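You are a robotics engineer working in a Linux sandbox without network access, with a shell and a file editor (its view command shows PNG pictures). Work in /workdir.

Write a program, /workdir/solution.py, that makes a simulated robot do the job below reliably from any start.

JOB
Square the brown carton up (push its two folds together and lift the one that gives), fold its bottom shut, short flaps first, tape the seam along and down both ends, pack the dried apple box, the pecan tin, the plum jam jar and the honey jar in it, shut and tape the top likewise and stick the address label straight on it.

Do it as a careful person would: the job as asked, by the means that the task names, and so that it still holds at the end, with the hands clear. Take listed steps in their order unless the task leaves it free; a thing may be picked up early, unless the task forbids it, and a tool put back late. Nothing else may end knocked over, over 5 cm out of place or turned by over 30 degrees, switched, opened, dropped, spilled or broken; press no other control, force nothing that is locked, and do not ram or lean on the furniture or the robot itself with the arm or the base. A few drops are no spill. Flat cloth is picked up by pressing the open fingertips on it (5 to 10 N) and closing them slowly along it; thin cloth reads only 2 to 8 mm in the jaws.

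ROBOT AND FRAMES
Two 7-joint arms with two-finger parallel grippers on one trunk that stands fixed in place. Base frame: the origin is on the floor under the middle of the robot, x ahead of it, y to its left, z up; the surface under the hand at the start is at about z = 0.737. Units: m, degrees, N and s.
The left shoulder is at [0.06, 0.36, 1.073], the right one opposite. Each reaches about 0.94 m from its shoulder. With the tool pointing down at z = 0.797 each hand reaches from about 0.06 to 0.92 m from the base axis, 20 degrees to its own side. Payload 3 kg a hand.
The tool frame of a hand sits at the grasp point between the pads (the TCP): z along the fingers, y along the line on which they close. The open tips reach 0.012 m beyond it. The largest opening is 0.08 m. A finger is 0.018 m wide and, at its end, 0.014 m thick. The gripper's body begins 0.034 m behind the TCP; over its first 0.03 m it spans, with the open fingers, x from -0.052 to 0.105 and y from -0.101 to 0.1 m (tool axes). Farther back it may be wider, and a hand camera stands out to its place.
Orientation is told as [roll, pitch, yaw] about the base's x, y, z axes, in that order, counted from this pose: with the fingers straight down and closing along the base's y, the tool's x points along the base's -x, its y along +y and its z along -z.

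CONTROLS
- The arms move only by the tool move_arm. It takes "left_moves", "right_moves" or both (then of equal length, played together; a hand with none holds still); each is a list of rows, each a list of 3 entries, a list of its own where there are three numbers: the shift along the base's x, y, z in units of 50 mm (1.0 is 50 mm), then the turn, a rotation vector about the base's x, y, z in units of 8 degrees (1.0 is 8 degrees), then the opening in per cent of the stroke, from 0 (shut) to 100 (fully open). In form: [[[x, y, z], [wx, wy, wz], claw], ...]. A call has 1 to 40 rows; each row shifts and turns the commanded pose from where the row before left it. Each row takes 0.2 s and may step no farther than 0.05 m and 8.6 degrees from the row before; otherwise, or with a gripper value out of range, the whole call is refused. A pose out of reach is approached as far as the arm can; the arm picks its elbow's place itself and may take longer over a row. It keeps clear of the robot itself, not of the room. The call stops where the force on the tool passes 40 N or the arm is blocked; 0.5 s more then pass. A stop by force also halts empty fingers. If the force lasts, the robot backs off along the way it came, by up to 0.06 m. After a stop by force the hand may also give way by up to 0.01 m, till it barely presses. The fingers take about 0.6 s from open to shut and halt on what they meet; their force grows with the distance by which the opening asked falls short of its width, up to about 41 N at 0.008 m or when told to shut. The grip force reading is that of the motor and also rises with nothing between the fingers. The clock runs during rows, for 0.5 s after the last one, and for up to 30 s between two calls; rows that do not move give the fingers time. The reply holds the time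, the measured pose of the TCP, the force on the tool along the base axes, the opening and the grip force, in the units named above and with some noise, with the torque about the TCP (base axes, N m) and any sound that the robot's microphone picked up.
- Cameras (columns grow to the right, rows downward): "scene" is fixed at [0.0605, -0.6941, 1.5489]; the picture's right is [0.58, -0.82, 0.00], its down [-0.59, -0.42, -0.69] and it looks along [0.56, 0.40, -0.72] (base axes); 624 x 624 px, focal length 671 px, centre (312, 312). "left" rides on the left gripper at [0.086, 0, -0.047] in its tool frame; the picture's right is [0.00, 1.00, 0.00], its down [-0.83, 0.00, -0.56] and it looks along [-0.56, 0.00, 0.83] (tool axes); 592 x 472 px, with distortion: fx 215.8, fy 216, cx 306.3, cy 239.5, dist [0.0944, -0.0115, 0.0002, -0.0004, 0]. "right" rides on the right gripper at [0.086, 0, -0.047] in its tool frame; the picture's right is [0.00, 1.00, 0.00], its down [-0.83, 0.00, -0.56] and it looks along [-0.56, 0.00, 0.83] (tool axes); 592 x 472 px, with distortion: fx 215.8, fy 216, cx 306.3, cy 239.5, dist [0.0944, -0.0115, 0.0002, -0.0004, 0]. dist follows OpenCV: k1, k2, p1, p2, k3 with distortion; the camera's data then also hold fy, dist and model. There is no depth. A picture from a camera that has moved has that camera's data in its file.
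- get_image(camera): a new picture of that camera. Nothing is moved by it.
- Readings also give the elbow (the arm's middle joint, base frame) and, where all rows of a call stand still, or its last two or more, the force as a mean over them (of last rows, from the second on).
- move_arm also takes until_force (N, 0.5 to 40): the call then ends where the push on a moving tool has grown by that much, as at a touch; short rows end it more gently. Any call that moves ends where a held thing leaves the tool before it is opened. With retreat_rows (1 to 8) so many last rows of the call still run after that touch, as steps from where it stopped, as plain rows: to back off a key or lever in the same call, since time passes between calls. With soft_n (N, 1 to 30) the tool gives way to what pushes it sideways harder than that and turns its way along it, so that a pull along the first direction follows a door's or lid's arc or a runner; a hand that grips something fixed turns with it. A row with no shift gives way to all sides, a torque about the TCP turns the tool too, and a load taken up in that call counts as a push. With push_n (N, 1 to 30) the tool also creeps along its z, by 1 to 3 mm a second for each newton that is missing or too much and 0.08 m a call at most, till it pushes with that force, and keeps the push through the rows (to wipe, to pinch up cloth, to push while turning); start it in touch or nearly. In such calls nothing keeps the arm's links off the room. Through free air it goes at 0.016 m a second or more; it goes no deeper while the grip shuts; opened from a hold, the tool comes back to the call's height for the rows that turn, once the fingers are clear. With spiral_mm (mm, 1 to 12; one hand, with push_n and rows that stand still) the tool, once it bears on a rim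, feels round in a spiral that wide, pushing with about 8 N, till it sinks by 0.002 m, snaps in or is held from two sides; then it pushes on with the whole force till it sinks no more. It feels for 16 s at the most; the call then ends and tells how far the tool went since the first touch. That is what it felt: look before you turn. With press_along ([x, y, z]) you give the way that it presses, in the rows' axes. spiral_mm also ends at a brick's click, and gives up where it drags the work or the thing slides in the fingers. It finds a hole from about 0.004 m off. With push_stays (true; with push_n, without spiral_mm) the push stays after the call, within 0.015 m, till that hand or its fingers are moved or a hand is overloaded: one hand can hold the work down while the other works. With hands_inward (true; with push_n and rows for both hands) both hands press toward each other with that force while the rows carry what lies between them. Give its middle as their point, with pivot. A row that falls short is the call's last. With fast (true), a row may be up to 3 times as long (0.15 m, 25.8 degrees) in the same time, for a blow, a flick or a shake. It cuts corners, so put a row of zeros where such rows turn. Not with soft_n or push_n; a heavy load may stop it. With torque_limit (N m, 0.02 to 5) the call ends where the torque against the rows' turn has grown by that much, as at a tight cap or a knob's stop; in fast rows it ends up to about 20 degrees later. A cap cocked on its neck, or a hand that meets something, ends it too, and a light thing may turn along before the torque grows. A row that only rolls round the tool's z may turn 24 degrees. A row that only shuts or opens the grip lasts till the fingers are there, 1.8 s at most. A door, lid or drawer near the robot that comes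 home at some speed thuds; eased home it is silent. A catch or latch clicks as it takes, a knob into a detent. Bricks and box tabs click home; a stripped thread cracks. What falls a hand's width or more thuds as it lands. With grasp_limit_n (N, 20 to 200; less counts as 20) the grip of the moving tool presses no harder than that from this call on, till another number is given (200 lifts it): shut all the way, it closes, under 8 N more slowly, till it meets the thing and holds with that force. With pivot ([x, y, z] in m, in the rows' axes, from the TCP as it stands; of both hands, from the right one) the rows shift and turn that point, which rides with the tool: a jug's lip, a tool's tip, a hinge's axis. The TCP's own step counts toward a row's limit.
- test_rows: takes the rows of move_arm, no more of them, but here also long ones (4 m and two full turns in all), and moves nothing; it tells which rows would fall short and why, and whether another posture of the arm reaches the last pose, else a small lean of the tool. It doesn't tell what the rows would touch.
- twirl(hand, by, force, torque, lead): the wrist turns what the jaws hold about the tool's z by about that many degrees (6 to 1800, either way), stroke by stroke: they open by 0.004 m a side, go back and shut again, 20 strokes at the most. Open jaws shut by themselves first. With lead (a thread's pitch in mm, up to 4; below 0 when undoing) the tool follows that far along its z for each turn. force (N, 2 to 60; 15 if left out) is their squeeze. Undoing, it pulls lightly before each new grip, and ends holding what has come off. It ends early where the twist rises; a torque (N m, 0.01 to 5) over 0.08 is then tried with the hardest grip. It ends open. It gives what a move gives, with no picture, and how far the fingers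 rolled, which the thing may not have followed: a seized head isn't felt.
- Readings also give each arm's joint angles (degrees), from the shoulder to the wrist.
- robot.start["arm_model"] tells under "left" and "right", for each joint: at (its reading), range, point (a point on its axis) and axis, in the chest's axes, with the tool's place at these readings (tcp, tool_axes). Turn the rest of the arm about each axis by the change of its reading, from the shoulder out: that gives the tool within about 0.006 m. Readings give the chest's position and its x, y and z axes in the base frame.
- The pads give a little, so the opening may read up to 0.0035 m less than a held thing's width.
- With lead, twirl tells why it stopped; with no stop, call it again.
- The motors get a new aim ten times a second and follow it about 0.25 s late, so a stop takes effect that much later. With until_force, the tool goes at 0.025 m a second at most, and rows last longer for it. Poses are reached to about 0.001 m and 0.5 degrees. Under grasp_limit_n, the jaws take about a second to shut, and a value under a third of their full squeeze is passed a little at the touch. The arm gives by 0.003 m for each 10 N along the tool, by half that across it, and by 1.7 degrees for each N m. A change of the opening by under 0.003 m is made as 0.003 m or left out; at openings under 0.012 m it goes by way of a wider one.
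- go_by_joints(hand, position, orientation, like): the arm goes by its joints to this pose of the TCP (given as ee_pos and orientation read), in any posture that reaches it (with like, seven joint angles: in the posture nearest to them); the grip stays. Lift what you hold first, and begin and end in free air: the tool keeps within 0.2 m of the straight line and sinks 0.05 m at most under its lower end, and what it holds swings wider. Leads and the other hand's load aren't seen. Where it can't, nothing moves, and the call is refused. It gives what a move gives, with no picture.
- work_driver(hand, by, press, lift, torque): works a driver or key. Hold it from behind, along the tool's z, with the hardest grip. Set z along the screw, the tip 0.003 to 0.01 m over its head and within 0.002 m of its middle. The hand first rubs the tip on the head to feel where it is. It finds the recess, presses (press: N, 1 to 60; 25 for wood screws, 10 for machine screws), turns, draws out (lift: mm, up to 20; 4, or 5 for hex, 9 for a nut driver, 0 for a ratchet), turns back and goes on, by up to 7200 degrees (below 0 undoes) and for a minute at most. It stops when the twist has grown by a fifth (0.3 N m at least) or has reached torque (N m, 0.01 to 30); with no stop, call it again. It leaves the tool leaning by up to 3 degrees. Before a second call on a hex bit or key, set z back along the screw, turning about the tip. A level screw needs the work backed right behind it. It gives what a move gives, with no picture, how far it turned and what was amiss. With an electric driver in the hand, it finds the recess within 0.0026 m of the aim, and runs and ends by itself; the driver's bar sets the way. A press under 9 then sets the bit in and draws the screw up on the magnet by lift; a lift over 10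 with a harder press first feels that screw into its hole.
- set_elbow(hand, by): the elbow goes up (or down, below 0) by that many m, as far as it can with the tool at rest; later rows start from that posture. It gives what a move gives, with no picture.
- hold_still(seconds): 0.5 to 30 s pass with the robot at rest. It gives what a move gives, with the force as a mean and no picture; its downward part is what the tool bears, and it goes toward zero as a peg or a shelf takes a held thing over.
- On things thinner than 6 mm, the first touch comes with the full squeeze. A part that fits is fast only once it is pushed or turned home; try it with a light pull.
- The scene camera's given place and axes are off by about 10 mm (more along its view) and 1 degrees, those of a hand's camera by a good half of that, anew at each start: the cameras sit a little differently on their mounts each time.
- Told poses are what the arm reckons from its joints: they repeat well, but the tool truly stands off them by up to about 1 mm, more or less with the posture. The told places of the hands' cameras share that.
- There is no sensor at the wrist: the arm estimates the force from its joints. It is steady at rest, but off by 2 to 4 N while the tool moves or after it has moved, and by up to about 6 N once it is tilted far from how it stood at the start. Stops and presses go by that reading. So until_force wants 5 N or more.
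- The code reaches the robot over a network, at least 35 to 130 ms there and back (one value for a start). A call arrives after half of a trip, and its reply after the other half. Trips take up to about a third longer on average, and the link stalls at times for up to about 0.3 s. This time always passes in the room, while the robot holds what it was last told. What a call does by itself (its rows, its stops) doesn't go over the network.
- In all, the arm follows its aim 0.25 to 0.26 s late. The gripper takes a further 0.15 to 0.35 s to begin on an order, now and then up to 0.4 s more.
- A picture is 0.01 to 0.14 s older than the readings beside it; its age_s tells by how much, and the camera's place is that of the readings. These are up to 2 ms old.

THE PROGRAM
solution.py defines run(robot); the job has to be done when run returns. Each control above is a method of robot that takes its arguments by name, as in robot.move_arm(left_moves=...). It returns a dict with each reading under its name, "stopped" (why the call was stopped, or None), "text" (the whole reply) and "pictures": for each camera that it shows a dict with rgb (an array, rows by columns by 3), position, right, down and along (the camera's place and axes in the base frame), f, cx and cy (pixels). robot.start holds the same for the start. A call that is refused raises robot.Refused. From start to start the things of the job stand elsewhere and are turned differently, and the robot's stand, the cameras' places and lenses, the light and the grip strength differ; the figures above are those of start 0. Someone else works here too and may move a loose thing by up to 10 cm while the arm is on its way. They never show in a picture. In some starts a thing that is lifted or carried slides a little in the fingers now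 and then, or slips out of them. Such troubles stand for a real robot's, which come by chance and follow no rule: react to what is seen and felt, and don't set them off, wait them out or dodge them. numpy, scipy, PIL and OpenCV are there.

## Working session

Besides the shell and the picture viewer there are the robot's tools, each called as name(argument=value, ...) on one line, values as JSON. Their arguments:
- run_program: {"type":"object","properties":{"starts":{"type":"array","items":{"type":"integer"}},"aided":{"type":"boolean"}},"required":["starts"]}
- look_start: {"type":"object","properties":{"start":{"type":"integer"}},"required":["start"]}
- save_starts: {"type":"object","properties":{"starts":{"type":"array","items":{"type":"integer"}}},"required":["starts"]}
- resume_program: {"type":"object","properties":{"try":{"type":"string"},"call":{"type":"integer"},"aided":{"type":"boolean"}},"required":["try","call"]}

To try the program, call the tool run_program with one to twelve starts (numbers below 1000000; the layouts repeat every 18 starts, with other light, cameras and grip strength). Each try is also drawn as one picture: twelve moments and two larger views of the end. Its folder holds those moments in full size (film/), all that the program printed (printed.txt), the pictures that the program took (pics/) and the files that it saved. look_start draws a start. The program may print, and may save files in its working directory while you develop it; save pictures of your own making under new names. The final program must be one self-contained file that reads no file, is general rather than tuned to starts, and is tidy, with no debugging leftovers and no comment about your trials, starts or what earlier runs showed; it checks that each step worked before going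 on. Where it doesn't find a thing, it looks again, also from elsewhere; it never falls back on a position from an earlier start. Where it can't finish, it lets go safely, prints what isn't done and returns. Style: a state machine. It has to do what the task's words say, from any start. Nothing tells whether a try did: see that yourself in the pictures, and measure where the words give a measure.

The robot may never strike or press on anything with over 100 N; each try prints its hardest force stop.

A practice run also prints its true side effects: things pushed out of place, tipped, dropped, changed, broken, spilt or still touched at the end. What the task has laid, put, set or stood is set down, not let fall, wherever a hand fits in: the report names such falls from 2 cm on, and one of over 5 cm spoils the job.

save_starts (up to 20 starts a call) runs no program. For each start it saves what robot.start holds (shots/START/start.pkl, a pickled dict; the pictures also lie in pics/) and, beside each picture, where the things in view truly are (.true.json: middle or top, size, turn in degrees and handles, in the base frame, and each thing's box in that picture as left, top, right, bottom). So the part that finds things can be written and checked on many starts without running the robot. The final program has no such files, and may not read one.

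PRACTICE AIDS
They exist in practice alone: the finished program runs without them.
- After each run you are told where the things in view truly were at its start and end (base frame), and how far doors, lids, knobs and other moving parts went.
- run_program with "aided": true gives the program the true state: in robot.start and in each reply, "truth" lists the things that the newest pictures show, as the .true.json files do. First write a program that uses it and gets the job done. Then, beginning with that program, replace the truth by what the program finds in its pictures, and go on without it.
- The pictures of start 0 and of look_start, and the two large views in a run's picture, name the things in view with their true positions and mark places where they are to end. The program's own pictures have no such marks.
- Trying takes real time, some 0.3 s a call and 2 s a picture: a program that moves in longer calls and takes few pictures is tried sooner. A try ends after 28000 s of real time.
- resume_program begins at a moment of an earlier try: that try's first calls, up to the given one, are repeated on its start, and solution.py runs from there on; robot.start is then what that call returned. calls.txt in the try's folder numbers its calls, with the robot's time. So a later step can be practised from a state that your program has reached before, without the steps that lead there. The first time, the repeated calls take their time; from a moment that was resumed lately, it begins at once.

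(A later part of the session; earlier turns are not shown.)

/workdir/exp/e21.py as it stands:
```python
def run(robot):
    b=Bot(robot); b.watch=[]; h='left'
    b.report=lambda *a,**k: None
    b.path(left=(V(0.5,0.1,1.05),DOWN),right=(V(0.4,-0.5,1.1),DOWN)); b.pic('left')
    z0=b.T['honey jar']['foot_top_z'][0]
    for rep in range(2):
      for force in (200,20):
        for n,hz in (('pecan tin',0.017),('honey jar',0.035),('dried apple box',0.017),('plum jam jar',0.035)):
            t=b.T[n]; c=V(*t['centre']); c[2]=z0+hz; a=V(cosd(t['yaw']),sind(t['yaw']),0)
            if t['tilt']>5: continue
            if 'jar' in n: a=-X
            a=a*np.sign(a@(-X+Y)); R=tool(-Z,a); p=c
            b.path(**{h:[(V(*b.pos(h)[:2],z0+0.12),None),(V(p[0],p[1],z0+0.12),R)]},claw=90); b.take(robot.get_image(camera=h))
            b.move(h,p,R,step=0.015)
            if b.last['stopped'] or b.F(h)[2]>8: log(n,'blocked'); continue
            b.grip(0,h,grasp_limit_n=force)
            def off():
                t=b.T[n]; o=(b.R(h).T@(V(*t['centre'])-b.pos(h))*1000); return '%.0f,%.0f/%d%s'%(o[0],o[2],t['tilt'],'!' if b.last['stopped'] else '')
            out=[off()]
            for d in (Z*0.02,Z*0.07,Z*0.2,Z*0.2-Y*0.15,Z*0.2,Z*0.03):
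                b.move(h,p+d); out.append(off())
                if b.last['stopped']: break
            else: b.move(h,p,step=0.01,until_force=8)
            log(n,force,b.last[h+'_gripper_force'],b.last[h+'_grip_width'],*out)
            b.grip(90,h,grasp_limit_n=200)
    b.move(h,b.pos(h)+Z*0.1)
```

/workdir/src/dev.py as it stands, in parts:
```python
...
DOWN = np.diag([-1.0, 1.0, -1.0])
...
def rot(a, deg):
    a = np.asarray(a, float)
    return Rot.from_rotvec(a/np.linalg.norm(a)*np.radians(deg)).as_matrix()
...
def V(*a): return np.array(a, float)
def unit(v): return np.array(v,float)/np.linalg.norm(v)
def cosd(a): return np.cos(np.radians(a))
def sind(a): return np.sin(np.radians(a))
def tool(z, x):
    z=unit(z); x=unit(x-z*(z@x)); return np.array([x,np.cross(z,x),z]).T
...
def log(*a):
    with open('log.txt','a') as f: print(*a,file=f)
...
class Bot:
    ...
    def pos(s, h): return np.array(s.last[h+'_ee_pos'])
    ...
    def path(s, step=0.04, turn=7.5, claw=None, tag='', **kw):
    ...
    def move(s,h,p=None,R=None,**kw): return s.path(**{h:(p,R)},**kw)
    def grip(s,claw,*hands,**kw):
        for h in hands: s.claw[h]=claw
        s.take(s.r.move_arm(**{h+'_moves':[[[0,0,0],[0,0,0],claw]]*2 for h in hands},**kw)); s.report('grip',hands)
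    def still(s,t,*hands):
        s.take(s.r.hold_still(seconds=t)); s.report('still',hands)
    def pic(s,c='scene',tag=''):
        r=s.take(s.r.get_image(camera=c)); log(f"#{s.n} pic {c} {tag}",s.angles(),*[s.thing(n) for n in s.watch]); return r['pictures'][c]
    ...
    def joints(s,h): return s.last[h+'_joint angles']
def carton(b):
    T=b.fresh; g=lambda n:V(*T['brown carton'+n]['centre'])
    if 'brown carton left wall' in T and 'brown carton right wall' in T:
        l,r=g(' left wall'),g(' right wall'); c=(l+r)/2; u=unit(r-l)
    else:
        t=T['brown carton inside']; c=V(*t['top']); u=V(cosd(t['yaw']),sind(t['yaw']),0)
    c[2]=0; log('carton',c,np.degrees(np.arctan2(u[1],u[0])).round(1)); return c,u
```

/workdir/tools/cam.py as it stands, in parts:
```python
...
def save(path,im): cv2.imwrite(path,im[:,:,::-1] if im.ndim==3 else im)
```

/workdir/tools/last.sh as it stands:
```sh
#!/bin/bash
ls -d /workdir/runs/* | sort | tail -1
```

```bash
cd /workdir; for d in $(ls -d runs/* | tail -2); do echo $d; cut -c1-200 $d/log.txt; done
```

```text
runs/034_start0
#2 pic left  lw=2 rw=2
pecan tin 200 40.5 0.054 1,3/0 0,3/0 1,3/0 0,2/0 0,3/0 1,3/0 1,2/0
honey jar 200 40.6 0.0504 0,6/0 0,6/0 -0,6/0 0,6/0 0,6/0 0,6/0 0,6/0
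dried apple box blocked
plum jam jar 200 40.6 0.0507 1,6/0 0,6/0 1,6/0 0,6/0 0,7/0 1,6/0 1,6/0
pecan tin 20 20.3 0.054 -0,2/0 -1,1/0 -1,2/0 -1,2/0 -1,1/0 -1,2/0 -1,2/0
honey jar 20 20.1 0.0504 -0,6/0 -0,6/0 0,7/0 -0,7/0 -1,6/0 -1,6/0 -1,7/0
dried apple box blocked
plum jam jar 20 20.7 0.0507 -0,6/0 0,7/0 -0,6/0 -0,6/0 -0,7/0 0,7/0 -0,7/0
pecan tin 200 40.6 0.054 -0,1/0 1,1/0 1,2/0 1,1/0 0,1/0 1,1/0 1,1/0
honey jar 200 40.9 0.0501 -1,6/0 -2,7/0 -1,6/0 -1,6/0 -1,7/0 -1,6/0 -1,6/0
dried apple box blocked
plum jam jar blocked
pecan tin 20 21.0 0.054 0,2/0 0,2/0 0,3/0 0,2/0 1,3/0 0,3/0 0,2/0
honey jar 20 20.3 0.0504 0,5/0 -0,6/0 -0,5/0 -0,6/0 0,6/0 0,5/0 0,6/0
dried apple box blocked
plum jam jar 20 20.5 0.0507 0,6/0 1,6/0 0,6/0 1,7/0 1,7/0 1,7/0 1,6/0
runs/034_start12
#2 pic left  lw=2
pecan tin 200 35.5 0.0541 -1,2/0 -1,2/0 -1,2/0 -1,2/0 -0,2/0 -2,2/0 -2,2/0
honey jar 200 36.5 0.0499 -0,6/0 0,7/0 0,7/0 0,7/0 -0,7/0 0,7/0 -0,7/0
dried apple box 200 28.1 0.0 80,0/0 80,20/0 80,70/0 81,200/0 219,201/0 80,201/0 81,30/0
plum jam jar 200 36.1 0.0506 0,6/0 0,7/0 0,7/0 0,7/0 0,7/0 1,7/0 0,7/0
pecan tin 20 17.5 0.0541 -1,1/0 -1,1/0 -1,1/0 -1,1/0 -0,2/0 -0,1/0 -0,1/0
honey jar 20 18.0 0.0501 -0,7/0 0,7/0 -0,7/0 -1,7/0 -0,7/0 -0,7/0 0,7/0
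dried apple box 20 18.1 0.0508 0,0/0 -0,0/0 -0,-0/0 0,-0/0 0,-0/0 0,-0/0 -0,1/0
plum jam jar 20 17.1 0.0511 -0,6/0 0,5/0 -0,6/0 -0,6/0 0,6/0 0,6/0 -0,5/0
pecan tin 200 36.2 0.0541 -0,2/0 0,2/0 0,2/0 -0,2/0 -1,2/0 -0,2/0 0,2/0
honey jar 200 36.2 0.0504 1,5/0 0,6/0 1,6/0 1,6/0 1,6/0 0,6/0 1,6/0
dried apple box 200 32.4 0.0435 -0,0/0 -0,0/0 1,1/0 0,1/0 -0,-0/0 -0,-0/0 0,1/0
plum jam jar 200 36.0 0.0508 0,6/0 0,6/0 1,6/0 -0,6/0 -0,6/0 0,6/0 0,6/0
pecan tin 20 17.7 0.0541 -1,2/0 -0,2/0 -0,2/0 -1,2/0 -0,2/0 -1,2/0 -0,2/0
honey jar 20 17.7 0.0501 1,6/0 -0,7/0 0,6/0 1,7/0 0,6/0 0,6/0 -0,6/0
dried apple box 20 18.1 0.0439 0,1/0 0,1/0 0,0/0 1,1/0 0,1/0 0,0/0 0,0/0
plum jam jar 20 18.3 0.0508 1,7/0 -0,7/0 1,7/0 0,7/0 0,7/0 0,7/0 1,7/0
```

```bash
cd /workdir
python - <<'E'
s=open('/workdir/exp/e21.py').read()
s=s.replace("for rep in range(2):\n      for force in (200,20):","for dep in (0.003,0.006,0.009,0.003,0.006,0.012):\n      for force in (20,):")
s=s.replace("c[2]=z0+hz;","c[2]=z0+t['size'][2]-dep;").replace("log(n,force,b.last[h+'_gripper_force'],b.last[h+'_grip_width'],*out)","log(n[:5],dep,b.last[h+'_grip_width'],*out)").replace("Z*0.02,Z*0.07,Z*0.2,Z*0.2-Y*0.15,Z*0.2,Z*0.03","Z*0.07,Z*0.15-Y*0.1,Z*0.07,Z*0.02")
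open('/workdir/exp/e22.py','w').write(s)
E
cat src/dev.py exp/e22.py > solution.py
```

```text
(no output)
```

run_program(starts=[0,13], aided=true)

```text
start 0: the program ran to its end; ended at 356 s after 239 calls; force stops 0; side effects: none; picture: runs/035_start0/film.png
truly, at the start (base frame, m): brown carton middle [0.626, -0.223, 0.739], turned -100.0 degrees; dried apple box middle [0.572, 0.027, 0.754], turned -103.0 degrees; brown carton inside top [0.582, -0.215, 0.826], turned -100.0 degrees; pecan tin middle [0.679, 0.162, 0.752], turned -87.0 degrees; plum jam jar middle [0.661, 0.063, 0.766], turned 106.0 degrees; honey jar middle [0.492, 0.071, 0.766], turned 81.0 degrees; address label middle [0.788, 0.063, 0.812], turned -72.0 degrees; brown carton back wall middle [0.596, -0.39, 0.749], turned to 178.0 degrees (shut 90.0, open 0.0); brown carton back bottom flap middle [0.503, -0.374, 0.749], turned to 0.0 degrees (shut 90.0, open 0.0); brown carton right wall middle [0.59, -0.425, 0.742], turned to 2.0 degrees (shut 90.0, open 0.0); brown carton right bottom flap middle [0.501, -0.409, 0.742], turned to -0.0 degrees (shut 90.0, open 0.0); brown carton back top flap middle [0.688, -0.407, 0.749], turned to 0.0 degrees (shut 90.0, open 0.0); brown carton front bottom flap middle [0.533, -0.207, 0.739], turned to 0.0 degrees (shut 90.0, open 0.0); brown carton left wall middle [0.632, -0.189, 0.746], turned to 2.0 degrees (shut 90.0, open 0.0); brown carton right top flap middle [0.678, -0.441, 0.742], turned to -0.0 degrees (shut 90.0, open 0.0); brown carton left bottom flap middle [0.543, -0.173, 0.746], turned to 0.0 degrees (shut 90.0, open 0.0)
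truly, at the end (base frame, m): brown carton middle [0.626, -0.223, 0.739], turned -100.0 degrees; dried apple box middle [0.565, 0.029, 0.754], turned -103.0 degrees; brown carton inside top [0.582, -0.215, 0.826], turned -100.0 degrees; pecan tin middle [0.675, 0.162, 0.752], turned -87.0 degrees; plum jam jar middle [0.66, 0.064, 0.766], turned 105.0 degrees; honey jar middle [0.493, 0.072, 0.766], turned 80.0 degrees; address label middle [0.788, 0.063, 0.812], turned -72.0 degrees; label feeder middle [0.812, 0.071, 0.775], turned -72.0 degrees; brown carton left wall middle [0.632, -0.189, 0.746], turned to 2.0 degrees (shut 90.0, open 0.0); brown carton left bottom flap middle [0.543, -0.173, 0.746], turned to 0.0 degrees (shut 90.0, open 0.0); brown carton left top flap middle [0.72, -0.205, 0.746], turned to 0.0 degrees (shut 90.0, open 0.0); brown carton front bottom flap middle [0.533, -0.207, 0.739], turned to 0.0 degrees (shut 90.0, open 0.0); brown carton front top flap middle [0.718, -0.24, 0.739], turned to 0.0 degrees (shut 90.0, open 0.0); brown carton right bottom flap middle [0.501, -0.409, 0.742], turned to -0.0 degrees (shut 90.0, open 0.0); brown carton back bottom flap middle [0.503, -0.374, 0.749], turned to 0.0 degrees (shut 90.0, open 0.0); red tape gun middle [0.584, -0.607, 0.766], turned -16.0 degrees
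truly, parts that move: brown carton back wall turns from 90 (shut) to 0 (open) degrees: 178 at the start, 178 to 178 on the way, 178 at the end; brown carton back bottom flap turns from 90 (shut) to 0 (open) degrees: 0 at the start, 0 to 0 on the way, 0 at the end; brown carton right wall turns from 90 (shut) to 0 (open) degrees: 2 at the start, 2 to 2 on the way, 2 at the end; brown carton right bottom flap turns from 90 (shut) to 0 (open) degrees: -0 at the start, -0 to -0 on the way, -0 at the end; brown carton back top flap turns from 90 (shut) to 0 (open) degrees: 0 at the start, 0 to 0 on the way, 0 at the end; brown carton front bottom flap turns from 90 (shut) to 0 (open) degrees: 0 at the start, 0 to 0 on the way, 0 at the end; brown carton left wall turns from 90 (shut) to 0 (open) degrees: 2 at the start, 2 to 2 on the way, 2 at the end; brown carton right top flap turns from 90 (shut) to 0 (open) degrees: -0 at the start, -0 to -0 on the way, -0 at the end

start 13: the program ran to its end; ended at 306 s after 201 calls; force stops 1, the hardest at 41 N; side effects: none; picture: runs/035_start13/film.png
truly, at the start (base frame, m): brown carton middle [0.572, -0.183, 0.737], turned -86.0 degrees; dried apple box middle [0.519, 0.202, 0.752], turned 134.0 degrees; brown carton inside top [0.528, -0.186, 0.823], turned -86.0 degrees; pecan tin middle [0.635, 0.152, 0.75], turned 81.0 degrees; plum jam jar middle [0.611, 0.031, 0.763], turned 94.0 degrees; honey jar middle [0.524, 0.056, 0.763], turned -103.0 degrees; address label middle [0.77, 0.13, 0.81], turned -104.0 degrees; brown carton back bottom flap middle [0.491, -0.359, 0.746], turned to 0.0 degrees (shut 90.0, open 0.0); brown carton back wall middle [0.584, -0.352, 0.746], turned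 to 178.0 degrees (shut 90.0, open 0.0); brown carton right bottom flap middle [0.497, -0.394, 0.74], turned to -0.0 degrees (shut 90.0, open 0.0); brown carton right wall middle [0.587, -0.387, 0.74], turned to 2.0 degrees (shut 90.0, open 0.0); brown carton front bottom flap middle [0.479, -0.189, 0.737], turned to 0.0 degrees (shut 90.0, open 0.0); brown carton back top flap middle [0.678, -0.345, 0.746], turned to 0.0 degrees (shut 90.0, open 0.0); brown carton left bottom flap middle [0.48, -0.154, 0.743], turned to 0.0 degrees (shut 90.0, open 0.0); brown carton left wall middle [0.57, -0.148, 0.743], turned to 2.0 degrees (shut 90.0, open 0.0); brown carton right top flap middle [0.677, -0.381, 0.74], turned to -0.0 degrees (shut 90.0, open 0.0)
truly, at the end (base frame, m): brown carton middle [0.572, -0.183, 0.737], turned -86.0 degrees; dried apple box middle [0.519, 0.202, 0.752], turned 134.0 degrees; brown carton inside top [0.528, -0.186, 0.823], turned -86.0 degrees; pecan tin middle [0.635, 0.152, 0.75], turned 81.0 degrees; plum jam jar middle [0.611, 0.03, 0.763], turned 94.0 degrees; honey jar middle [0.527, 0.056, 0.763], turned -102.0 degrees; address label middle [0.77, 0.129, 0.81], turned -104.0 degrees; brown carton left top flap middle [0.66, -0.141, 0.743], turned to 0.0 degrees (shut 90.0, open 0.0); brown carton left wall middle [0.57, -0.148, 0.743], turned to 2.0 degrees (shut 90.0, open 0.0); label feeder middle [0.795, 0.123, 0.772], turned -104.0 degrees; brown carton front top flap middle [0.666, -0.176, 0.737], turned to 0.0 degrees (shut 90.0, open 0.0); brown carton left bottom flap middle [0.48, -0.154, 0.743], turned to 0.0 degrees (shut 90.0, open 0.0); brown carton front bottom flap middle [0.479, -0.189, 0.737], turned to 0.0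 degrees (shut 90.0, open 0.0); brown carton right bottom flap middle [0.497, -0.394, 0.74], turned to -0.0 degrees (shut 90.0, open 0.0); brown carton back bottom flap middle [0.491, -0.359, 0.746], turned to 0.0 degrees (shut 90.0, open 0.0); brown carton back top flap middle [0.678, -0.345, 0.746], turned to 0.0 degrees (shut 90.0, open 0.0)
truly, parts that move: brown carton back bottom flap turns from 90 (shut) to 0 (open) degrees: 0 at the start, 0 to 0 on the way, 0 at the end; brown carton back wall turns from 90 (shut) to 0 (open) degrees: 178 at the start, 178 to 178 on the way, 178 at the end; brown carton right bottom flap turns from 90 (shut) to 0 (open) degrees: -0 at the start, -0 to -0 on the way, -0 at the end; brown carton right wall turns from 90 (shut) to 0 (open) degrees: 2 at the start, 2 to 2 on the way, 2 at the end; brown carton front bottom flap turns from 90 (shut) to 0 (open) degrees: 0 at the start, 0 to 0 on the way, 0 at the end; brown carton back top flap turns from 90 (shut) to 0 (open) degrees: 0 at the start, 0 to 0 on the way, 0 at the end; brown carton left bottom flap turns from 90 (shut) to 0 (open) degrees: 0 at the start, 0 to 0 on the way, 0 at the end; brown carton left wall turns from 90 (shut) to 0 (open) degrees: 2 at the start, 2 to 2 on the way, 2 at the end
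```

```bash
cd /workdir; for d in $(ls -d runs/* | tail -2); do echo $d; cut -c1-200 $d/log.txt | sed 's|/0||g'; done
```

```text
runs/035_start0
#2 pic left  lw=2 rw=2
pecan 0.003 0.0538 -0,13 -1,13 0,13 -1,12 -0,12
honey 0.003 0.0487 0,26 -0,25 -0,25 0,25 -0,26
dried 0.003 0.0504 1,14 0,14 1,14 1,14 1,14
plum  0.003 0.0493 0,25 1,26 1,25 -0,25 0,25
pecan 0.006 0.054 -1,9 -1,9 -1,9 -1,9 -0,9
honey 0.006 0.0498 -1,22 -0,22 -1,22 -0,22 0,22
dried 0.006 0.0507 -0,12 0,12 0,12 -0,11 0,12
plum  0.006 0.0501 -0,22 -1,23 -1,23 -1,23 -1,22
pecan 0.009 0.054 -1,6 -1,5 -0,6 -1,6 -0,6
honey 0.009 0.0498 -0,19 -1,19 -1,19 -1,20 -1,19
dried 0.009 0.0507 -1,8 -1,8 -1,8 -1,9 -1,8
plum  0.009 0.0501 1,19 1,19 1,19 1,19 1,19
pecan 0.003 0.0538 -0,12 -0,12 -0,12 0,12 0,12
honey 0.003 0.0482 -0,25 -0,25 -0,26 -1,25 -0,26
dried 0.003 0.0507 0,14 0,14 -0,14 1,14 1,14
plum  0.003 0.0487 -0,25 -0,26 -1,26 -0,26 -0,26
pecan 0.006 0.054 1,8 1,7 1,8 0,8 1,7
honey 0.006 0.0496 0,22 0,23 -1,22 -0,22 -1,22
dried 0.006 0.0409 0,11 0,81!
plum  0.006 0.0501 -0,21 -1,21 -1,21 -1,21 -0,21
pecan 0.012 0.054 -1,3 -1,4 -0,3 -0,3 -0,3
honey 0.012 0.0498 1,16 1,16 0,15 1,16 1,15
dried 0.012 0.0507 1,6 1,5 1,5 -0,6/1 0,6/1
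plum  0.012 0.0501 0,16 -0,16 0,16 -0,16 -0,16/1
runs/035_start13
#2 pic left  lw=2 rw=2
pecan tin blocked
honey 0.003 0.0481 1,27 1,27 0,27 1,26 0,27
dried 0.003 0.0505 0,14 -1,14 1,14 0,14 0,14
plum  0.003 0.0486 0,26 1,26 1,26 1,26 1,26
pecan tin blocked
honey 0.006 0.0496 -0,23 0,23 -0,22 0,23 0,23
dried 0.006 0.0509 -1,10 -0,11 -1,10 -1,10 -1,11
plum  0.006 0.05 -0,23 0,23 0,23 -0,23 -0,23
pecan tin blocked
honey 0.009 0.0498 -0,20 0,20 -1,20 -0,20 0,20
dried 0.009 0.0507 1,8 0,8 0,8 0,8 1,8
plum  0.009 0.05 -0,20 -0,20 -0,19 -0,20 -1,20
pecan tin blocked
honey 0.003 0.0481 -0,26 0,26 0,26 -0,26 0,26
dried 0.003 0.0505 0,14 1,14 0,14 1,14 1,14
plum  0.003 0.0486 0,26 1,26 1,26 1,26 1,26
pecan tin blocked
honey 0.006 0.0498 -0,23 -1,23 -1,23 -1,23 -1,23
dried 0.006 0.0509 -0,11 -1,11 -0,12 -0,11 0,11
plum  0.006 0.0502 0,23 1,24 -0,24 1,23 0,23
pecan tin blocked
honey 0.012 0.05 -0,17 0,17 -0,17 0,16 -1,17
dried 0.012 0.0507 0,5 0,5 1,5 1,5 0,5
plum  0.012 0.0503 -1,18 0,18 0,18 0,18 -0,18
```

```bash
cd /workdir
cat > exp/e23.py <<'E'
def run(robot):
    b=Bot(robot); z0=0.737
    def where():
        b.pic(); C,u=carton(b); u=u*np.sign(u[0]); C[2]=z0; return C,u,np.cross(Z,u)
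    C,u,f=where(); b.verbose=True
    RL=rot(f,-20)@tool(-Z,-u); g=C+f*0.087+Z*0.172
    b.path(left=[(g+Z*0.06,RL),(g,RL)],claw=40,step=0.03); b.grip(0,'left')
    Q=rot(u,-15); hp=C+f*0.085+Z*0.101; b.move('left',hp+Q@(g-hp),Q@RL)
    def at(s,r,a,lean):
        R=tool(-s*f*sind(lean)-Z*cosd(lean),s*f)
        P=C+Z*0.101+s*f*(0.085-r*sind(a))+Z*r*cosd(a); N=-(s*f*cosd(a)+Z*sind(a))
        return (P-R[:,2]*0.012+N*0.009*abs(N@R[:,0]),R)
    def go(r,aa,lean=5,**k): b.path(right=[at(-1,r,a,lean) for a in aa],step=0.02,**k)
    b.claw['right']=100
    go(0.15,(-30,),15); go(0.12,(7,),12); go(0.06,(14,),12)
    go(0.06,(0,-15),12); go(0.06,(-30,-45,-60,-75,-85)); b.still(6,*H); go(0.06,(-60,-40,-25)); go(0.16,(-25,))
    b.grip(40,'left'); b.move('left',b.pos('left')+Z*0.08)
    b.verbose=False; b.watch=['brown carton','dried apple box','pecan tin']
    b.path(left=(V(0.5,0.15,1.05),DOWN),right=(V(0.5,-0.4,1.08),DOWN)); b.pic('left'); b.pic()
    def get(h,n,hz,off,xh,lean=0):
      for k in range(3):
        t=b.T[n]; c=V(*t['centre']); c[2]=z0+hz; a=V(cosd(t['yaw']),sind(t['yaw']),0)
        if 'jar' in n: a=unit(xh)
        a=a*np.sign(a@xh); R=tool(-Z*cosd(lean)-a*sind(lean),a); p=c-a*off
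        b.path(**{h:[(V(*b.pos(h)[:2],z0+0.25),None),(V(p[0],p[1],z0+0.25),R),(p+Z*0.05,R),(p+Z*0.02,R),(p,R)]},claw=90)
        b.grip(0,h,grasp_limit_n=20 if 'apple' in n else 200); b.move(h,p+Z*0.07,R,step=0.02)
        if not b.last['stopped'] and b.last[h+'_grip_width']>0.047: return R
    R=get('left','pecan tin',0.022,0,Y)
    p=V(0.66,-0.06,z0+0.022)
    b.move('left',p+Z*0.07,R); b.move('left',p,R,step=0.015); b.grip(90,'left',grasp_limit_n=200); b.move('left',p+Z*0.2); b.move('left',V(0.5,0.3,1.08),DOWN)
    for n,s,hz,lean,x,lean2 in (('pecan tin',1,0.022,0,0.019,8),('dried apple box',-1,0.026,12,0.026,0)):
        C,u,f=where()
        get('right',n,hz,0.006,-X+Y)
        R0=tool(-Z,f); R=rot(f,lean)@R0; D=C-f*0.027
        p=D+u*s*x+Z*(0.008+hz+0.002); m=p-u*s*0.016
        b.path(right=[(V(*b.pos('right')[:2],z0+0.24),None),(V(m[0],m[1],z0+0.24)-f*0.01,R),(m+Z*0.07-f*0.01,R)])
        b.path(right=[(m+Z*0.05,R),(m+Z*0.015,R),(p+Z*0.008,R),(p,R)],step=0.015); log(b.joints('right')); b.grip(85,'right',grasp_limit_n=200)
        xb=x+0.012*sind(lean); R2=rot(f,lean2)@R0
        q=D+u*s*(xb-0.045)+Z*0.024-R2[:,2]*0.012
        b.move('right',p+Z*0.035-u*s*0.008,R,step=0.015); b.move('right',q+Z*0.028,R2,claw=0); b.grip(0,'right')
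        b.path(right=[(q,R2),(D+u*s*0.008+Z*0.036,rot(f,lean/3)@R0)],step=0.008)
        for c in (50,100): b.grip(c,'right')
        b.move('right',D+u*s*0.013+Z*0.036)
        b.move('right',D+Z*0.045,R0,claw=90); b.move('right',D+Z*0.25)
    for n,s,lean in (('honey jar',1,15),('plum jam jar',-1,5)):
        C,u,f=where(); b.watch=['brown carton','honey jar','plum jam jar']
        get('right',n,0.046,0,-X-s*Y,lean)
        R=tool(-Z*cosd(lean)+s*f*sind(lean),-s*f); p=C+s*f*(0.028+lean*0.0008)+Z*(0.005+0.046)
        b.path(right=[(V(*b.pos('right')[:2],z0+0.25),None),(V(p[0],p[1],z0+0.25),R),(p+Z*0.06,R)])
        b.move('right',p+Z*0.01,R,step=0.015); b.move('right',p,R,step=0.005); b.grip(85,'right',grasp_limit_n=200); b.move('right',p+Z*0.2)
    b.move('right',C-u*0.15+Z*0.27,DOWN,claw=40)
    C,u,f=where(); b.verbose=True; b.watch=['brown carton']
    def sh(s,a,r,lean):
        R=rot(f,-s*lean)@tool(-Z,-u); N=s*u*cosd(a)+Z*sind(a)
        P=C+s*u*(0.120-r*sind(a))+Z*(0.095+r*cosd(a))+N*0.004-f*0.026
        out=R[:,0]*np.sign(R[:,0]@u*s)
        if a<=lean: return (P+out*0.009+R[:,2]*0.000,R)
        return (P+out*0.008*np.clip(3*(N@out),-1,1)-R[:,2]*0.011,R)
    for s in (-1,1):
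        p,R=sh(s,-10,0.085,45); b.path(right=[(p+Z*0.06,R),(p,R)],step=0.03)
        for q in ((10,.085,45),(30,.085,45),(45,.085,45),(60,.07,30),(75,.06,10),(90,.05,0),(110,.04,0),(128,.04,0)): b.path(right=sh(s,*q),step=0.012,tag=str(q))
        b.still(4,'right')
        b.path(right=[sh(s,*q) for q in ((100,.04,0),(80,.04,0),(50,.06,0),(20,.14,0))],step=0.02)
        C,u,f=where()
    C[2]=z0+0.101
    def hold(h): return (C-f*0.025+Z*(h-0.002+0.012),tool(-Z,-f))
    def at(s,r,a,lean=55):
        n=-s*f; R=tool(n*sind(lean)-Z*cosd(lean),Z)
        P=C+s*f*(0.087-r*sind(a)+0.002*cosd(a))+Z*(r*cosd(a)+0.002*sind(a))
        N=s*f*cosd(a)+Z*sind(a)
        return (P-R[:,2]*0.012+N*0.009*abs(N@R[:,0]),R)
    p,R=at(1,0.08,-35,88)
    b.path(right=hold(0.13),left=(p+Z*0.1,R),claw=100); b.move('left',p,R); log(b.joints('left'))
    b.path(right=hold(0.04)); b.path(right=hold(-0.004),step=0.01); b.pic()
    for a in (0,15,30,42): b.path(left=at(1,0.068,a,88),step=0.01,tag=str(a))
    b.pic(); b.path(right=[(b.pos('right')+Z*0.03-f*0.01,None),(b.pos('right')+Z*0.12-f*0.15,None)])
    b.path(left=[at(1,0.062,60,75),at(1,0.055,80,60),at(1,0.052,90,55)],step=0.012)
    b.path(left=[(None,None)]*5,push_n=20,push_stays=True,press_along=[0,0,-1])
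    p,R=at(-1,0.1,-75,75)
    b.move('right',p+Z*0.15,DOWN); b.path(right=[(p+Z*0.12,R),(p,R),at(-1,0.075,-65,75)]); b.pic(); log(b.joints('right'))
    for aa in ((-45,-30),(-15,0),(15,30),(45,60),(75,90)): b.path(right=[at(-1,min(0.072,0.09-a*0.00045),a,min(75,110-a*0.6)) for a in aa],step=0.015,tag=str(aa))
    def go(r,aa,**k): b.path(right=[at(-1,r,a) for a in aa],left=[at(1,r,a) for a in aa],step=0.015,**k)
    go(0.05,(94,)); b.still(10,*H)
    go(0.05,(80,60,40)); go(0.08,(0,)); go(0.15,(-30,))
    b.path(left=(V(0.5,0.05,1.05),DOWN),right=(V(0.5,-0.55,1.05),DOWN)); b.pic()
E
cat src/dev.py exp/e23.py > solution.py
```

```text
(no output)
```

resume_program(try="029_start0", call=228, aided=true)

```text
start 0: the program ran to its end; ended at 764 s after 129 calls; force stops 0; side effects: none; picture: runs/036_start0/film.png
truly, at the start (base frame, m): brown carton middle [0.626, -0.223, 0.739], turned -100.0 degrees; dried apple box middle [0.572, 0.027, 0.754], turned -103.0 degrees; brown carton inside top [0.582, -0.215, 0.826], turned -100.0 degrees; pecan tin middle [0.679, 0.162, 0.752], turned -87.0 degrees; plum jam jar middle [0.661, 0.063, 0.766], turned 106.0 degrees; honey jar middle [0.492, 0.071, 0.766], turned 81.0 degrees; address label middle [0.788, 0.063, 0.812], turned -72.0 degrees; brown carton back wall middle [0.596, -0.39, 0.749], turned to 178.0 degrees (shut 90.0, open 0.0); brown carton back bottom flap middle [0.503, -0.374, 0.749], turned to 0.0 degrees (shut 90.0, open 0.0); brown carton right wall middle [0.59, -0.425, 0.742], turned to 2.0 degrees (shut 90.0, open 0.0); brown carton right bottom flap middle [0.501, -0.409, 0.742], turned to -0.0 degrees (shut 90.0, open 0.0); brown carton back top flap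 middle [0.688, -0.407, 0.749], turned to 0.0 degrees (shut 90.0, open 0.0); brown carton front bottom flap middle [0.533, -0.207, 0.739], turned to 0.0 degrees (shut 90.0, open 0.0); brown carton left wall middle [0.632, -0.189, 0.746], turned to 2.0 degrees (shut 90.0, open 0.0); brown carton right top flap middle [0.678, -0.441, 0.742], turned to -0.0 degrees (shut 90.0, open 0.0); brown carton left bottom flap middle [0.543, -0.173, 0.746], turned to 0.0 degrees (shut 90.0, open 0.0)
truly, at the end (base frame, m): brown carton middle [0.602, -0.385, 0.79], turned -175.0 degrees; dried apple box middle [0.503, -0.326, 0.761], turned -85.0 degrees; pecan tin middle [0.688, -0.311, 0.759], turned -85.0 degrees; plum jam jar middle [0.598, -0.33, 0.769], turned 66.0 degrees; honey jar middle [0.592, -0.26, 0.769], turned 131.0 degrees; address label middle [0.788, 0.063, 0.812], turned -72.0 degrees; brown carton front top flap middle [0.599, -0.351, 0.866], turned to 53.0 degrees (shut 90.0, open 0.0); red tape gun middle [0.581, -0.607, 0.766], turned -16.0 degrees; brown carton right top flap middle [0.516, -0.306, 0.838], turned to 87.5 degrees (shut 90.0, open 0.0); brown carton right wall middle [0.473, -0.309, 0.79], turned to 89.9 degrees (shut 90.0, open 0.0); brown carton back top flap middle [0.589, -0.246, 0.866], turned to 53.1 degrees (shut 90.0, open 0.0); brown carton left top flap middle [0.673, -0.291, 0.838], turned to 87.5 degrees (shut 90.0, open 0.0); brown carton back wall middle [0.586, -0.212, 0.79], turned to 90.1 degrees (shut 90.0, open 0.0); label feeder middle [0.812, 0.071, 0.775], turned -72.0 degrees; brown carton back bottom flap middle [0.59, -0.255, 0.739], turned to 90.0 degrees (shut 90.0, open 0.0)
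truly, parts that move: brown carton back wall turns from 90 (shut) to 0 (open) degrees: 178 at the start, 90.1 to 178 on the way, 90.1 at the end; brown carton back bottom flap turns from 90 (shut) to 0 (open) degrees: 0 at the start, 0 to 90.3 on the way, 90 at the end; brown carton right wall turns from 90 (shut) to 0 (open) degrees: 2 at the start, 2 to 89.9 on the way, 89.9 at the end; brown carton right bottom flap turns from 90 (shut) to 0 (open) degrees: -0 at the start, -0 to 90 on the way, 89.9 at the end; brown carton back top flap turns from 90 (shut) to 0 (open) degrees: 0 at the start, -14.8 to 90.3 on the way, 53.1 at the end; brown carton front bottom flap turns from 90 (shut) to 0 (open) degrees: 0 at the start, 0 to 90.3 on the way, 90 at the end; brown carton left wall turns from 90 (shut) to 0 (open) degrees: 2 at the start, 2 to 89.9 on the way, 89.9 at the end; brown carton right top flap turns from 90 (shut) to 0 (open) degrees: -0 at the start, -0.1 to 132.2 on the way, 87.5 at the end
```

```bash
cd /workdir; cat > tools/show.sh <<'E'
#!/bin/bash
sed 's/[bflr]bf=\(89\|90\) //g; s/[lr]w=\(89\|90\) //g; s/ e[01]\/[01] / /g; s/; the commanded pose is now the measured one//; s/, /,/g; s/\[0\./[./g; s/,0\./,./g; s/-0\./-./g; s/ t90//' ${1:-$(/workdir/tools/last.sh)}/log.txt | cut -c1-220
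E
chmod +x tools/show.sh; tools/show.sh | grep -v ' grip '
```

```text
#1 pic scene  btf=1 ltf=1 carton:[.584,-.38,.79] y-180
carton [ 0.5835 -.293   0.    ] -179.5
#2  L 582,-206,912 o-0,-20,1 F-1.8,-.7,5.8 w31.9 e3/1  ltf=1 carton:[.584,-.38,.79] y-180
#4  L 582,-188,909 o-16,-19,5 F-.7,.8,10.7 w3.4 e3/1  btf=-12 ltf=1 carton:[.585,-.378,.794] y-179 t91
#5  R 584,-449,983 o-0,-15,91 F-.7,-2.5,.1 w80.1  btf=-12 ltf=1 carton:[.585,-.378,.794] y-179 t91
#6  R 583,-358,968 o0,-12,90 F0.3,-.2,-.8 w80.1  btf=-12 ltf=1 carton:[.585,-.378,.794] y-179 t91
#7  R 584,-358,906 o-0,-12,91 F-.2,-2.0,-.6 w80.1  btf=-12 ltf=1 carton:[.585,-.379,.793] y-179 t91
#8  R 585,-386,911 o0,-12,91 F0.3,5.6,-2.0 w80.1 e2/0  btf=-14 ftf=-13 ltf=1 carton:[.585,-.38,.79] y-179
#9  R 585,-439,859 o-0,-5,90 F1.1,3.3,5.5 w79.8 e2/1  btf=-14 ftf=-86 ltf=1 carton:[.585,-.381,.79] y-179
#10 still L 582,-190,909 o-16,-19,6 F-.5,-4.1,10.1 w3.4 | R 584,-440,858 o-0,-5,90 F1.4,2.7,5.0 w79.8  btf=-14 ftf=-86 ltf=1 carton:[.585,-.381,.79] y-179
#11  R 584,-398,906 o-0,-5,91 F2.3,-2.0,-1.1 w80.1 e3/0  btf=-12 ftf=-50 ltf=1 carton:[.585,-.379,.795] y-179 t92
#12  R 586,-440,999 o0,-5,91 F-.5,1.2,-2.5 w80.1  btf=-11 ftf=-50 ltf=1 carton:[.585,-.379,.795] y-179 t92
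#14  L 582,-188,984 o-16,-20,6 F0.2,-1.3,-.1 w32.5 e6/1  btf=-1 ftf=-49 ltf=1 carton:[.598,-.368,.79] y-175
#15  L 501,151,1050 o-0,-0,-0 F-.3,-.5,.5 w32.5 | R 500,-400,1080 o0,0,-0 F0.2,.4,-.7 w80.1 
#16 pic left  btf=-1 ftf=-49 ltf=1 carton:[.598,-.368,.79] y-175 box:[.572,.028,.754] y-104 t0 tin:[.679,.162,.752] y-87 t0
#17 pic scene  btf=-1 ftf=-49 ltf=1 carton:[.598,-.368,.79] y-175 box:[.572,.028,.754] y-104 t0 tin:[.679,.162,.752] y-87 t0
#18  L 678,162,759 o0,0,-87 F-.7,.2,1.0 w72.5 
#20  L 679,162,828 o0,0,-87 F-.7,-.3,-1.1 w54.0 
#21  L 661,-61,830 o0,0,-87 F-.1,.7,-1.2 w54.0 
#22  L 660,-59,759 o-0,-0,-87 F0.5,-.9,3.7 w54.0 
#24  L 659,-59,959 o-0,-0,-87 F0.3,-.3,-.7 w72.0 
#25  L 500,299,1080 o0,-0,0 F0.3,-1.1,.8 w72.0 
#26 pic scene  btf=-1 ftf=-49 ltf=1 carton:[.598,-.368,.79] y-175 box:[.572,.028,.754] y-104 t0 tin:[.66,-.059,.752] y-87 t0
carton [ 0.5905 -.282   0.    ] -174.8
#27  R 659,-65,760 o0,-0,-87 F0.2,-1.9,.8 w72.0 
#29  R 660,-65,828 o-0,-0,-87 F0.8,-.1,-3.9 w54.0 
#30  R 597,-319,839 o-0,0,-85 F0.3,-.4,-3.5 w54.0 
#31  R 612,-307,769 o0,-0,-85 F0.5,-1.5,-.5 w54.0 
[17.0,33.0,-10.2,124.0,13.6,23.9,80.8]
#33  R 604,-308,803 o0,-0,-85 F0.4,.5,-1.8 w68.0 
#34  R 569,-311,802 o-8,0,-85 F0.9,-.4,-2.5 w0.0 
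#36  R 601,-308,773 o-0,-0,-85 F-2.3,-1.1,-2.1 w0.0 
#39  R 606,-308,773 o-0,-0,-85 F-2.1,-.8,-1.1 w79.8 
#40  R 593,-309,781 o0,0,-84 F2.3,-1.6,-.6 w72.0 
#41  R 592,-308,988 o0,0,-84 F-.1,-.1,-2.1 w72.0 
#42 pic scene  btf=-1 ftf=-49 carton:[.601,-.369,.79] y-175 box:[.572,.028,.754] y-104 t0 tin:[.687,-.295,.76] y-85 t0
carton [ 0.593 -.282  0.   ] -174.8
#43  R 571,22,762 o0,-0,-104 F0.1,-1.8,-.3 w72.0 
#45  R 570,22,833 o-0,0,-104 F0.8,-2.0,-1.4 w51.0 
#46  R 586,-320,843 o-12,-0,-85 F0.5,-.8,-1.8 w51.0 
#47  R 569,-311,773 o-12,-0,-85 F0.6,-.9,-1.6 w51.0 
[53.3,43.4,-46.2,121.8,44.1,48.1,61.1]
#49  R 578,-310,808 o-12,-0,-85 F0.3,.1,-3.5 w67.8 
#50  R 611,-307,801 o0,-0,-85 F-.5,-1.3,-1.3 w0.0 
#52  R 588,-310,773 o-4,0,-85 F2.4,1.7,.1 w0.0 
#55  R 583,-310,774 o-4,0,-85 F1.9,-.5,-3.1 w80.1 
#56  R 596,-309,782 o-0,0,-85 F0.0,-.1,-.9 w72.0 
#57  R 594,-309,987 o-0,0,-85 F-.6,-1.3,-1.6 w72.0 
#58 pic scene  btf=-1 ftf=-49 ltf=-1 carton:[.601,-.369,.79] y-175 box:[.502,-.31,.762] y-85 t0 tin:[.687,-.295,.76] y-84 t0
carton [ 0.5935 -.2825  0.    ] -174.6
#59  R 493,71,782 o0,-15,45 F0.0,-1.8,.9 w72.0 
#61  R 491,71,854 o0,-15,45 F-.4,-.7,-4.9 w49.8 
#62  R 591,-243,847 o-0,-15,95 F-1.4,-.7,-2.4 w49.8 
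#63  R 589,-243,798 o0,-15,96 F1.1,-.1,-.5 w49.8 
#64  R 590,-243,789 o0,-15,96 F-.8,.3,-.4 w49.8 
#66  R 589,-243,988 o0,-15,95 F1.2,-3.0,-1.1 w67.8 
#67 pic scene  btf=-1 ftf=-49 ltf=-1 carton:[.601,-.369,.79] y-175 jar:[.591,-.244,.769] y131 t0 jar:[.661,.063,.766] y106 t0
carton [ 0.5935 -.2825  0.    ] -174.6
#68  R 662,64,783 o0,-5,-45 F1.3,-.1,-.8 w71.7 
#70  R 661,62,853 o-0,-5,-45 F0.1,-.5,-3.1 w49.8 
#71  R 595,-314,848 o0,-5,-85 F1.4,-.6,-1.9 w49.8 
#72  R 597,-314,798 o-0,-5,-84 F1.0,.0,-1.0 w49.8 
#73  R 597,-314,789 o0,-5,-85 F0.3,-.5,-4.1 w49.8 
#75  R 597,-314,988 o0,-5,-84 F-.3,-2.1,-.9 w67.8 
#76  R 444,-297,1007 o0,-0,0 F0.7,-.5,.1 w31.9 
#77 pic scene  btf=-1 ftf=-49 ltf=-1 carton:[.601,-.369,.79] y-175 jar:[.591,-.244,.769] y131 t0 jar:[.597,-.314,.769] y66 t0
carton [ 0.5935 -.2825  0.    ] -174.6
#78  R 451,-321,922 o-0,45,5 F-1.3,-1.4,-1.6 w31.9  btf=-1 ftf=-49 ltf=-1 carton:[.601,-.369,.79] y-175
#79 (10,.085,45) R 480,-320,923 o0,45,6 F-2.3,-2.1,-.5 w31.9  btf=-1 ftf=-49 ltf=-1 rtf=12 carton:[.601,-.369,.79] y-175
#80 (30,.085,45) R 509,-316,914 o0,45,6 F-4.1,-2.6,-.1 w31.9  btf=-1 ftf=-49 ltf=-1 rtf=30 carton:[.605,-.368,.79] y-175
#81 (45,.085,45) R 527,-315,902 o0,45,6 F-.9,-2.3,.9 w31.9  btf=-1 ftf=-49 ltf=-1 rtf=44 carton:[.606,-.368,.79] y-175
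#82 (60,.07,30) R 534,-314,883 o-0,30,6 F-1.5,-.5,1.8 w31.9  btf=-1 ftf=-49 ltf=-1 rtf=62 carton:[.606,-.368,.79] y-175
#83 (75,.06,10) R 529,-315,864 o0,10,5 F3.9,-.6,4.4 w31.9 e2/0  btf=-1 ftf=-49 ltf=-1 rtf=77 carton:[.606,-.368,.79] y-175
#84 (90,.05,0) R 526,-316,848 o0,-0,5 F4.0,-.5,5.8 w31.9  btf=-1 ftf=-49 ltf=-1 rtf=93 carton:[.606,-.368,.79] y-175
#85 (110,.04,0) R 523,-315,833 o-0,-0,6 F2.1,-3.0,5.4 w31.4  btf=-1 ftf=-52 rtf=116 carton:[.605,-.368,.79] y-175
#86 (128,.04,0) R 518,-315,823 o-0,0,6 F3.9,-1.8,8.7 w31.6 e2/0  btf=-1 ftf=-64 rtf=132 carton:[.605,-.368,.79] y-175
#87 still R 518,-315,823 o-0,0,6 F3.8,-1.5,7.9 w31.6  btf=-1 ftf=-64 rtf=132 carton:[.605,-.368,.79] y-175
#88  R 512,-317,973 o0,0,5 F-.5,-.7,-1.3 w31.9 e3/1  btf=-1 ftf=-50 ltf=-1 rtf=77 carton:[.601,-.369,.79] y-175
#89 pic scene  btf=-1 ftf=-50 ltf=-1 rtf=77 carton:[.601,-.369,.79] y-175
carton [ 0.5935 -.2825  0.    ] -175.1
#90  R 741,-296,921 o0,-45,4 F1.7,.3,.1 w31.9  btf=-1 ftf=-50 ltf=-1 rtf=77 carton:[.601,-.369,.79] y-175
#91 (10,.085,45) R 711,-298,923 o-0,-45,5 F3.3,.7,2.3 w31.9  btf=-1 ftf=-50 ltf=11 rtf=77 carton:[.601,-.369,.79] y-175
#92 (30,.085,45) R 682,-301,914 o0,-45,5 F5.0,.7,-1.3 w31.9  btf=-1 ftf=-50 ltf=30 rtf=77 carton:[.599,-.369,.79] y-175
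#93 (45,.085,45) R 665,-303,901 o0,-45,5 F1.5,.4,2.4 w31.9  btf=-1 ftf=-50 ltf=44 rtf=77 carton:[.598,-.37,.79] y-175
#94 (60,.07,30) R 658,-302,885 o0,-30,5 F3.2,-2.2,3.9 w31.9  btf=-1 ftf=-50 ltf=61 rtf=77 carton:[.598,-.37,.79] y-175
#95 (75,.06,10) R 665,-303,863 o-0,-10,5 F-3.3,-.1,4.7 w31.6  btf=-1 ftf=-50 ltf=78 rtf=77 carton:[.598,-.37,.79] y-175
#96 (90,.05,0) R 665,-303,848 o0,-0,5 F0.3,-3.9,5.6 w31.4  btf=-1 ftf=-50 ltf=94 rtf=77 carton:[.598,-.37,.79] y-175
#97 (110,.04,0) R 668,-302,833 o-0,-0,5 F-1.3,-.8,6.3 w31.6  btf=-1 ftf=-52 ltf=115 rtf=77 carton:[.598,-.37,.79] y-175
#98 (128,.04,0) R 673,-301,823 o-0,-0,5 F-2.1,-1.7,7.8 w31.6 e2/0  btf=-1 ftf=-63 ltf=130 rtf=77 carton:[.598,-.37,.79] y-175
#99 still R 673,-301,823 o-0,-0,5 F-1.8,-1.5,7.1 w31.6  btf=-1 ftf=-63 ltf=131 rtf=77 carton:[.598,-.37,.79] y-175
#100  R 680,-302,972 o1,-0,5 F1.3,.1,-4.7 w31.9 e4/1  btf=-1 ftf=-50 ltf=76 rtf=77 carton:[.6,-.37,.79] y-175
#101 pic scene  btf=-1 ftf=-50 ltf=76 carton:[.6,-.37,.79] y-175
carton [ 0.592 -.283  0.   ] -174.8
#102  L 579,-132,1000 o12,88,108 F-.8,-1.7,-.6 w80.1 | R 596,-308,978 o-0,0,95 F-.1,1.2,-1.4 w80.1  btf=-1 ftf=-50 ltf=76 carton:[.6,-.37,.79] y-175
#103  L 577,-134,900 o-6,88,89 F-.3,-3.5,-.7 w80.1 e2/0  btf=-1 ftf=-50 ltf=76 carton:[.6,-.37,.79] y-175
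[49.1,41.5,-18.4,108.1,129.2,76.6,32.0]
#104  R 594,-307,888 o-0,0,95 F0.3,-1.8,1.7 w80.1  btf=-1 ftf=-50 ltf=76 carton:[.6,-.37,.79] y-175
#105  R 594,-309,845 o-0,-0,95 F-2.3,-2.6,5.4 w80.1  btf=-1 ftf=-50 ltf=94 carton:[.6,-.37,.79] y-175
#106 pic scene  btf=-1 ftf=-50 ltf=94 carton:[.6,-.37,.79] y-175
#107 0 L 583,-182,906 o-2,88,93 F-1.8,-3.8,-.7 w80.1  ftf=-50 ltf=95 carton:[.6,-.37,.79] y-175
#108 15 L 585,-196,906 o-2,88,93 F-1.4,1.2,-1.2 w80.1 e2/0  btf=9 ftf=-50 ltf=94 carton:[.6,-.372,.79] y-175
#109 30 L 587,-213,904 o-5,88,90 F-1.6,3.5,6.3 w80.1 e4/0  btf=15 ftf=-50 ltf=94 carton:[.602,-.385,.79] y-175
#110 42 L 587,-224,895 o9,88,105 F-.1,2.4,6.0 w79.8  btf=30 ftf=-50 ltf=94 carton:[.602,-.385,.79] y-175
#111 pic scene  btf=30 ftf=-50 ltf=94 carton:[.602,-.385,.79] y-175
#112  R 607,-458,965 o-0,-0,95 F0.9,.7,-2.6 w80.1  btf=30 ftf=-50 ltf=85 carton:[.602,-.385,.79] y-175
#113  L 586,-242,856 o0,55,95 F0.6,-3.3,10.7 w80.1 e4/0  btf=90 ftf=-50 ltf=90 carton:[.602,-.385,.79] y-175
#114  L 588,-242,856 o-0,56,95 F0.1,-2.7,19.6 w80.1  btf=90 ftf=-50 ltf=90 carton:[.602,-.385,.79] y-175
#115  R 611,-480,1006 o0,-0,-0 F1.1,-.6,-.6 w80.1  btf=90 ftf=-50 ltf=90 carton:[.602,-.385,.79] y-175
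#116  R 607,-452,862 o2,75,-83 F1.1,-1.0,-2.2 w80.1 e2/0  btf=90 ftf=-50 ltf=90 carton:[.602,-.385,.79] y-175
#117 pic scene  btf=90 ftf=-50 ltf=90 rtf=90 carton:[.602,-.385,.79] y-175
[106.3,-65.8,-124.6,100.0,13.9,76.4,55.9]
#118 (-45,-30) R 605,-425,900 o-0,75,-85 F3.0,-1.7,-3.7 w80.1  btf=90 ftf=-20 ltf=90 rtf=90 carton:[.602,-.385,.79] y-175
#119 (-15,0) R 601,-385,914 o-0,75,-85 F1.2,-1.8,-5.0 w80.1  btf=90 ftf=11 ltf=90 rtf=90 carton:[.602,-.385,.79] y-175
#120 (15,30) R 599,-351,906 o-0,75,-85 F3.4,-6.0,-1.6 w80.1 e2/0  btf=90 ftf=40 ltf=90 rtf=90 carton:[.602,-.385,.79] y-175
#121 (45,60) R 596,-330,881 o0,74,-84 F2.1,-3.1,2.7 w80.1 e2/0  btf=90 ftf=67 ltf=90 rtf=90 carton:[.602,-.385,.79] y-175
#122 (75,90) R 597,-330,856 o0,56,-84 F2.6,.9,8.1 w80.1 e2/0  btf=90 ftf=90 ltf=90 rtf=90 carton:[.602,-.385,.79] y-175
#123  L 589,-237,856 o0,55,95 F-.4,-2.7,27.7 w80.1 e5/0 | R 596,-329,856 o0,55,-85 F1.4,-1.2,20.7 w80.1 e5/0  btf=90 ftf=90 ltf=90 rtf=90 carton:[.602,-.385,.79] y-175
#124 still L 589,-237,856 o0,55,95 F-.2,-2.8,27.9 w80.1 | R 596,-329,856 o0,55,-85 F1.8,-.6,21.5 w80.1  btf=90 ftf=90 ltf=90 rtf=90 carton:[.602,-.385,.79] y-175
#125  L 584,-215,867 o0,54,95 F-.4,-2.8,-.4 w80.1 e18/1 | R 597,-350,877 o0,55,-85 F1.4,.7,-3.2 w80.1 e8/0  btf=53 ftf=62 ltf=88 rtf=88 carton:[.602,-.385,.79] y-175
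#126  L 582,-179,925 o-0,55,95 F-1.4,-2.2,-.4 w80.1 | R 602,-386,925 o-0,55,-85 F2.2,1.3,-2.6 w80.1  btf=53 ftf=53 ltf=87 rtf=87 carton:[.602,-.385,.79] y-175
#127  L 576,-103,969 o0,55,95 F-.8,-2.9,-1.2 w80.1 | R 608,-463,969 o-0,55,-85 F1.0,-1.0,-1.8 w80.1  btf=53 ftf=53 ltf=87 rtf=87 carton:[.602,-.385,.79] y-175
#128  L 500,50,1051 o-0,0,0 F0.2,-.1,-.5 w80.1 | R 500,-551,1051 o0,-0,0 F2.7,-2.3,-.1 w80.1  btf=53 ftf=53 ltf=87 rtf=87 carton:[.602,-.385,.79] y-175
#129 pic scene  btf=53 ftf=53 ltf=87 rtf=87 carton:[.602,-.385,.79] y-175
```

```bash
cd /workdir
ls view | head -50; python - <<'E'
from PIL import Image
im=Image.open('/workdir/runs/036_start0/film.png'); print(im.size)
a=im.crop((100,600,1130,1000)); 
b=Image.open('/workdir/runs/036_start0/film/'+sorted(__import__('os').listdir('/workdir/runs/036_start0/film'))[-1]).crop((340,100,624,390)).resize((852,870),Image.LANCZOS)
M=Image.new('RGB',(1030,1270)); M.paste(a,(0,0)); M.paste(b,(0,400)); M.save('/workdir/view/m.png')
E
```

```text
a.png
all0.png
all1.png
lay.png
m.png
(1280, 1000)
```

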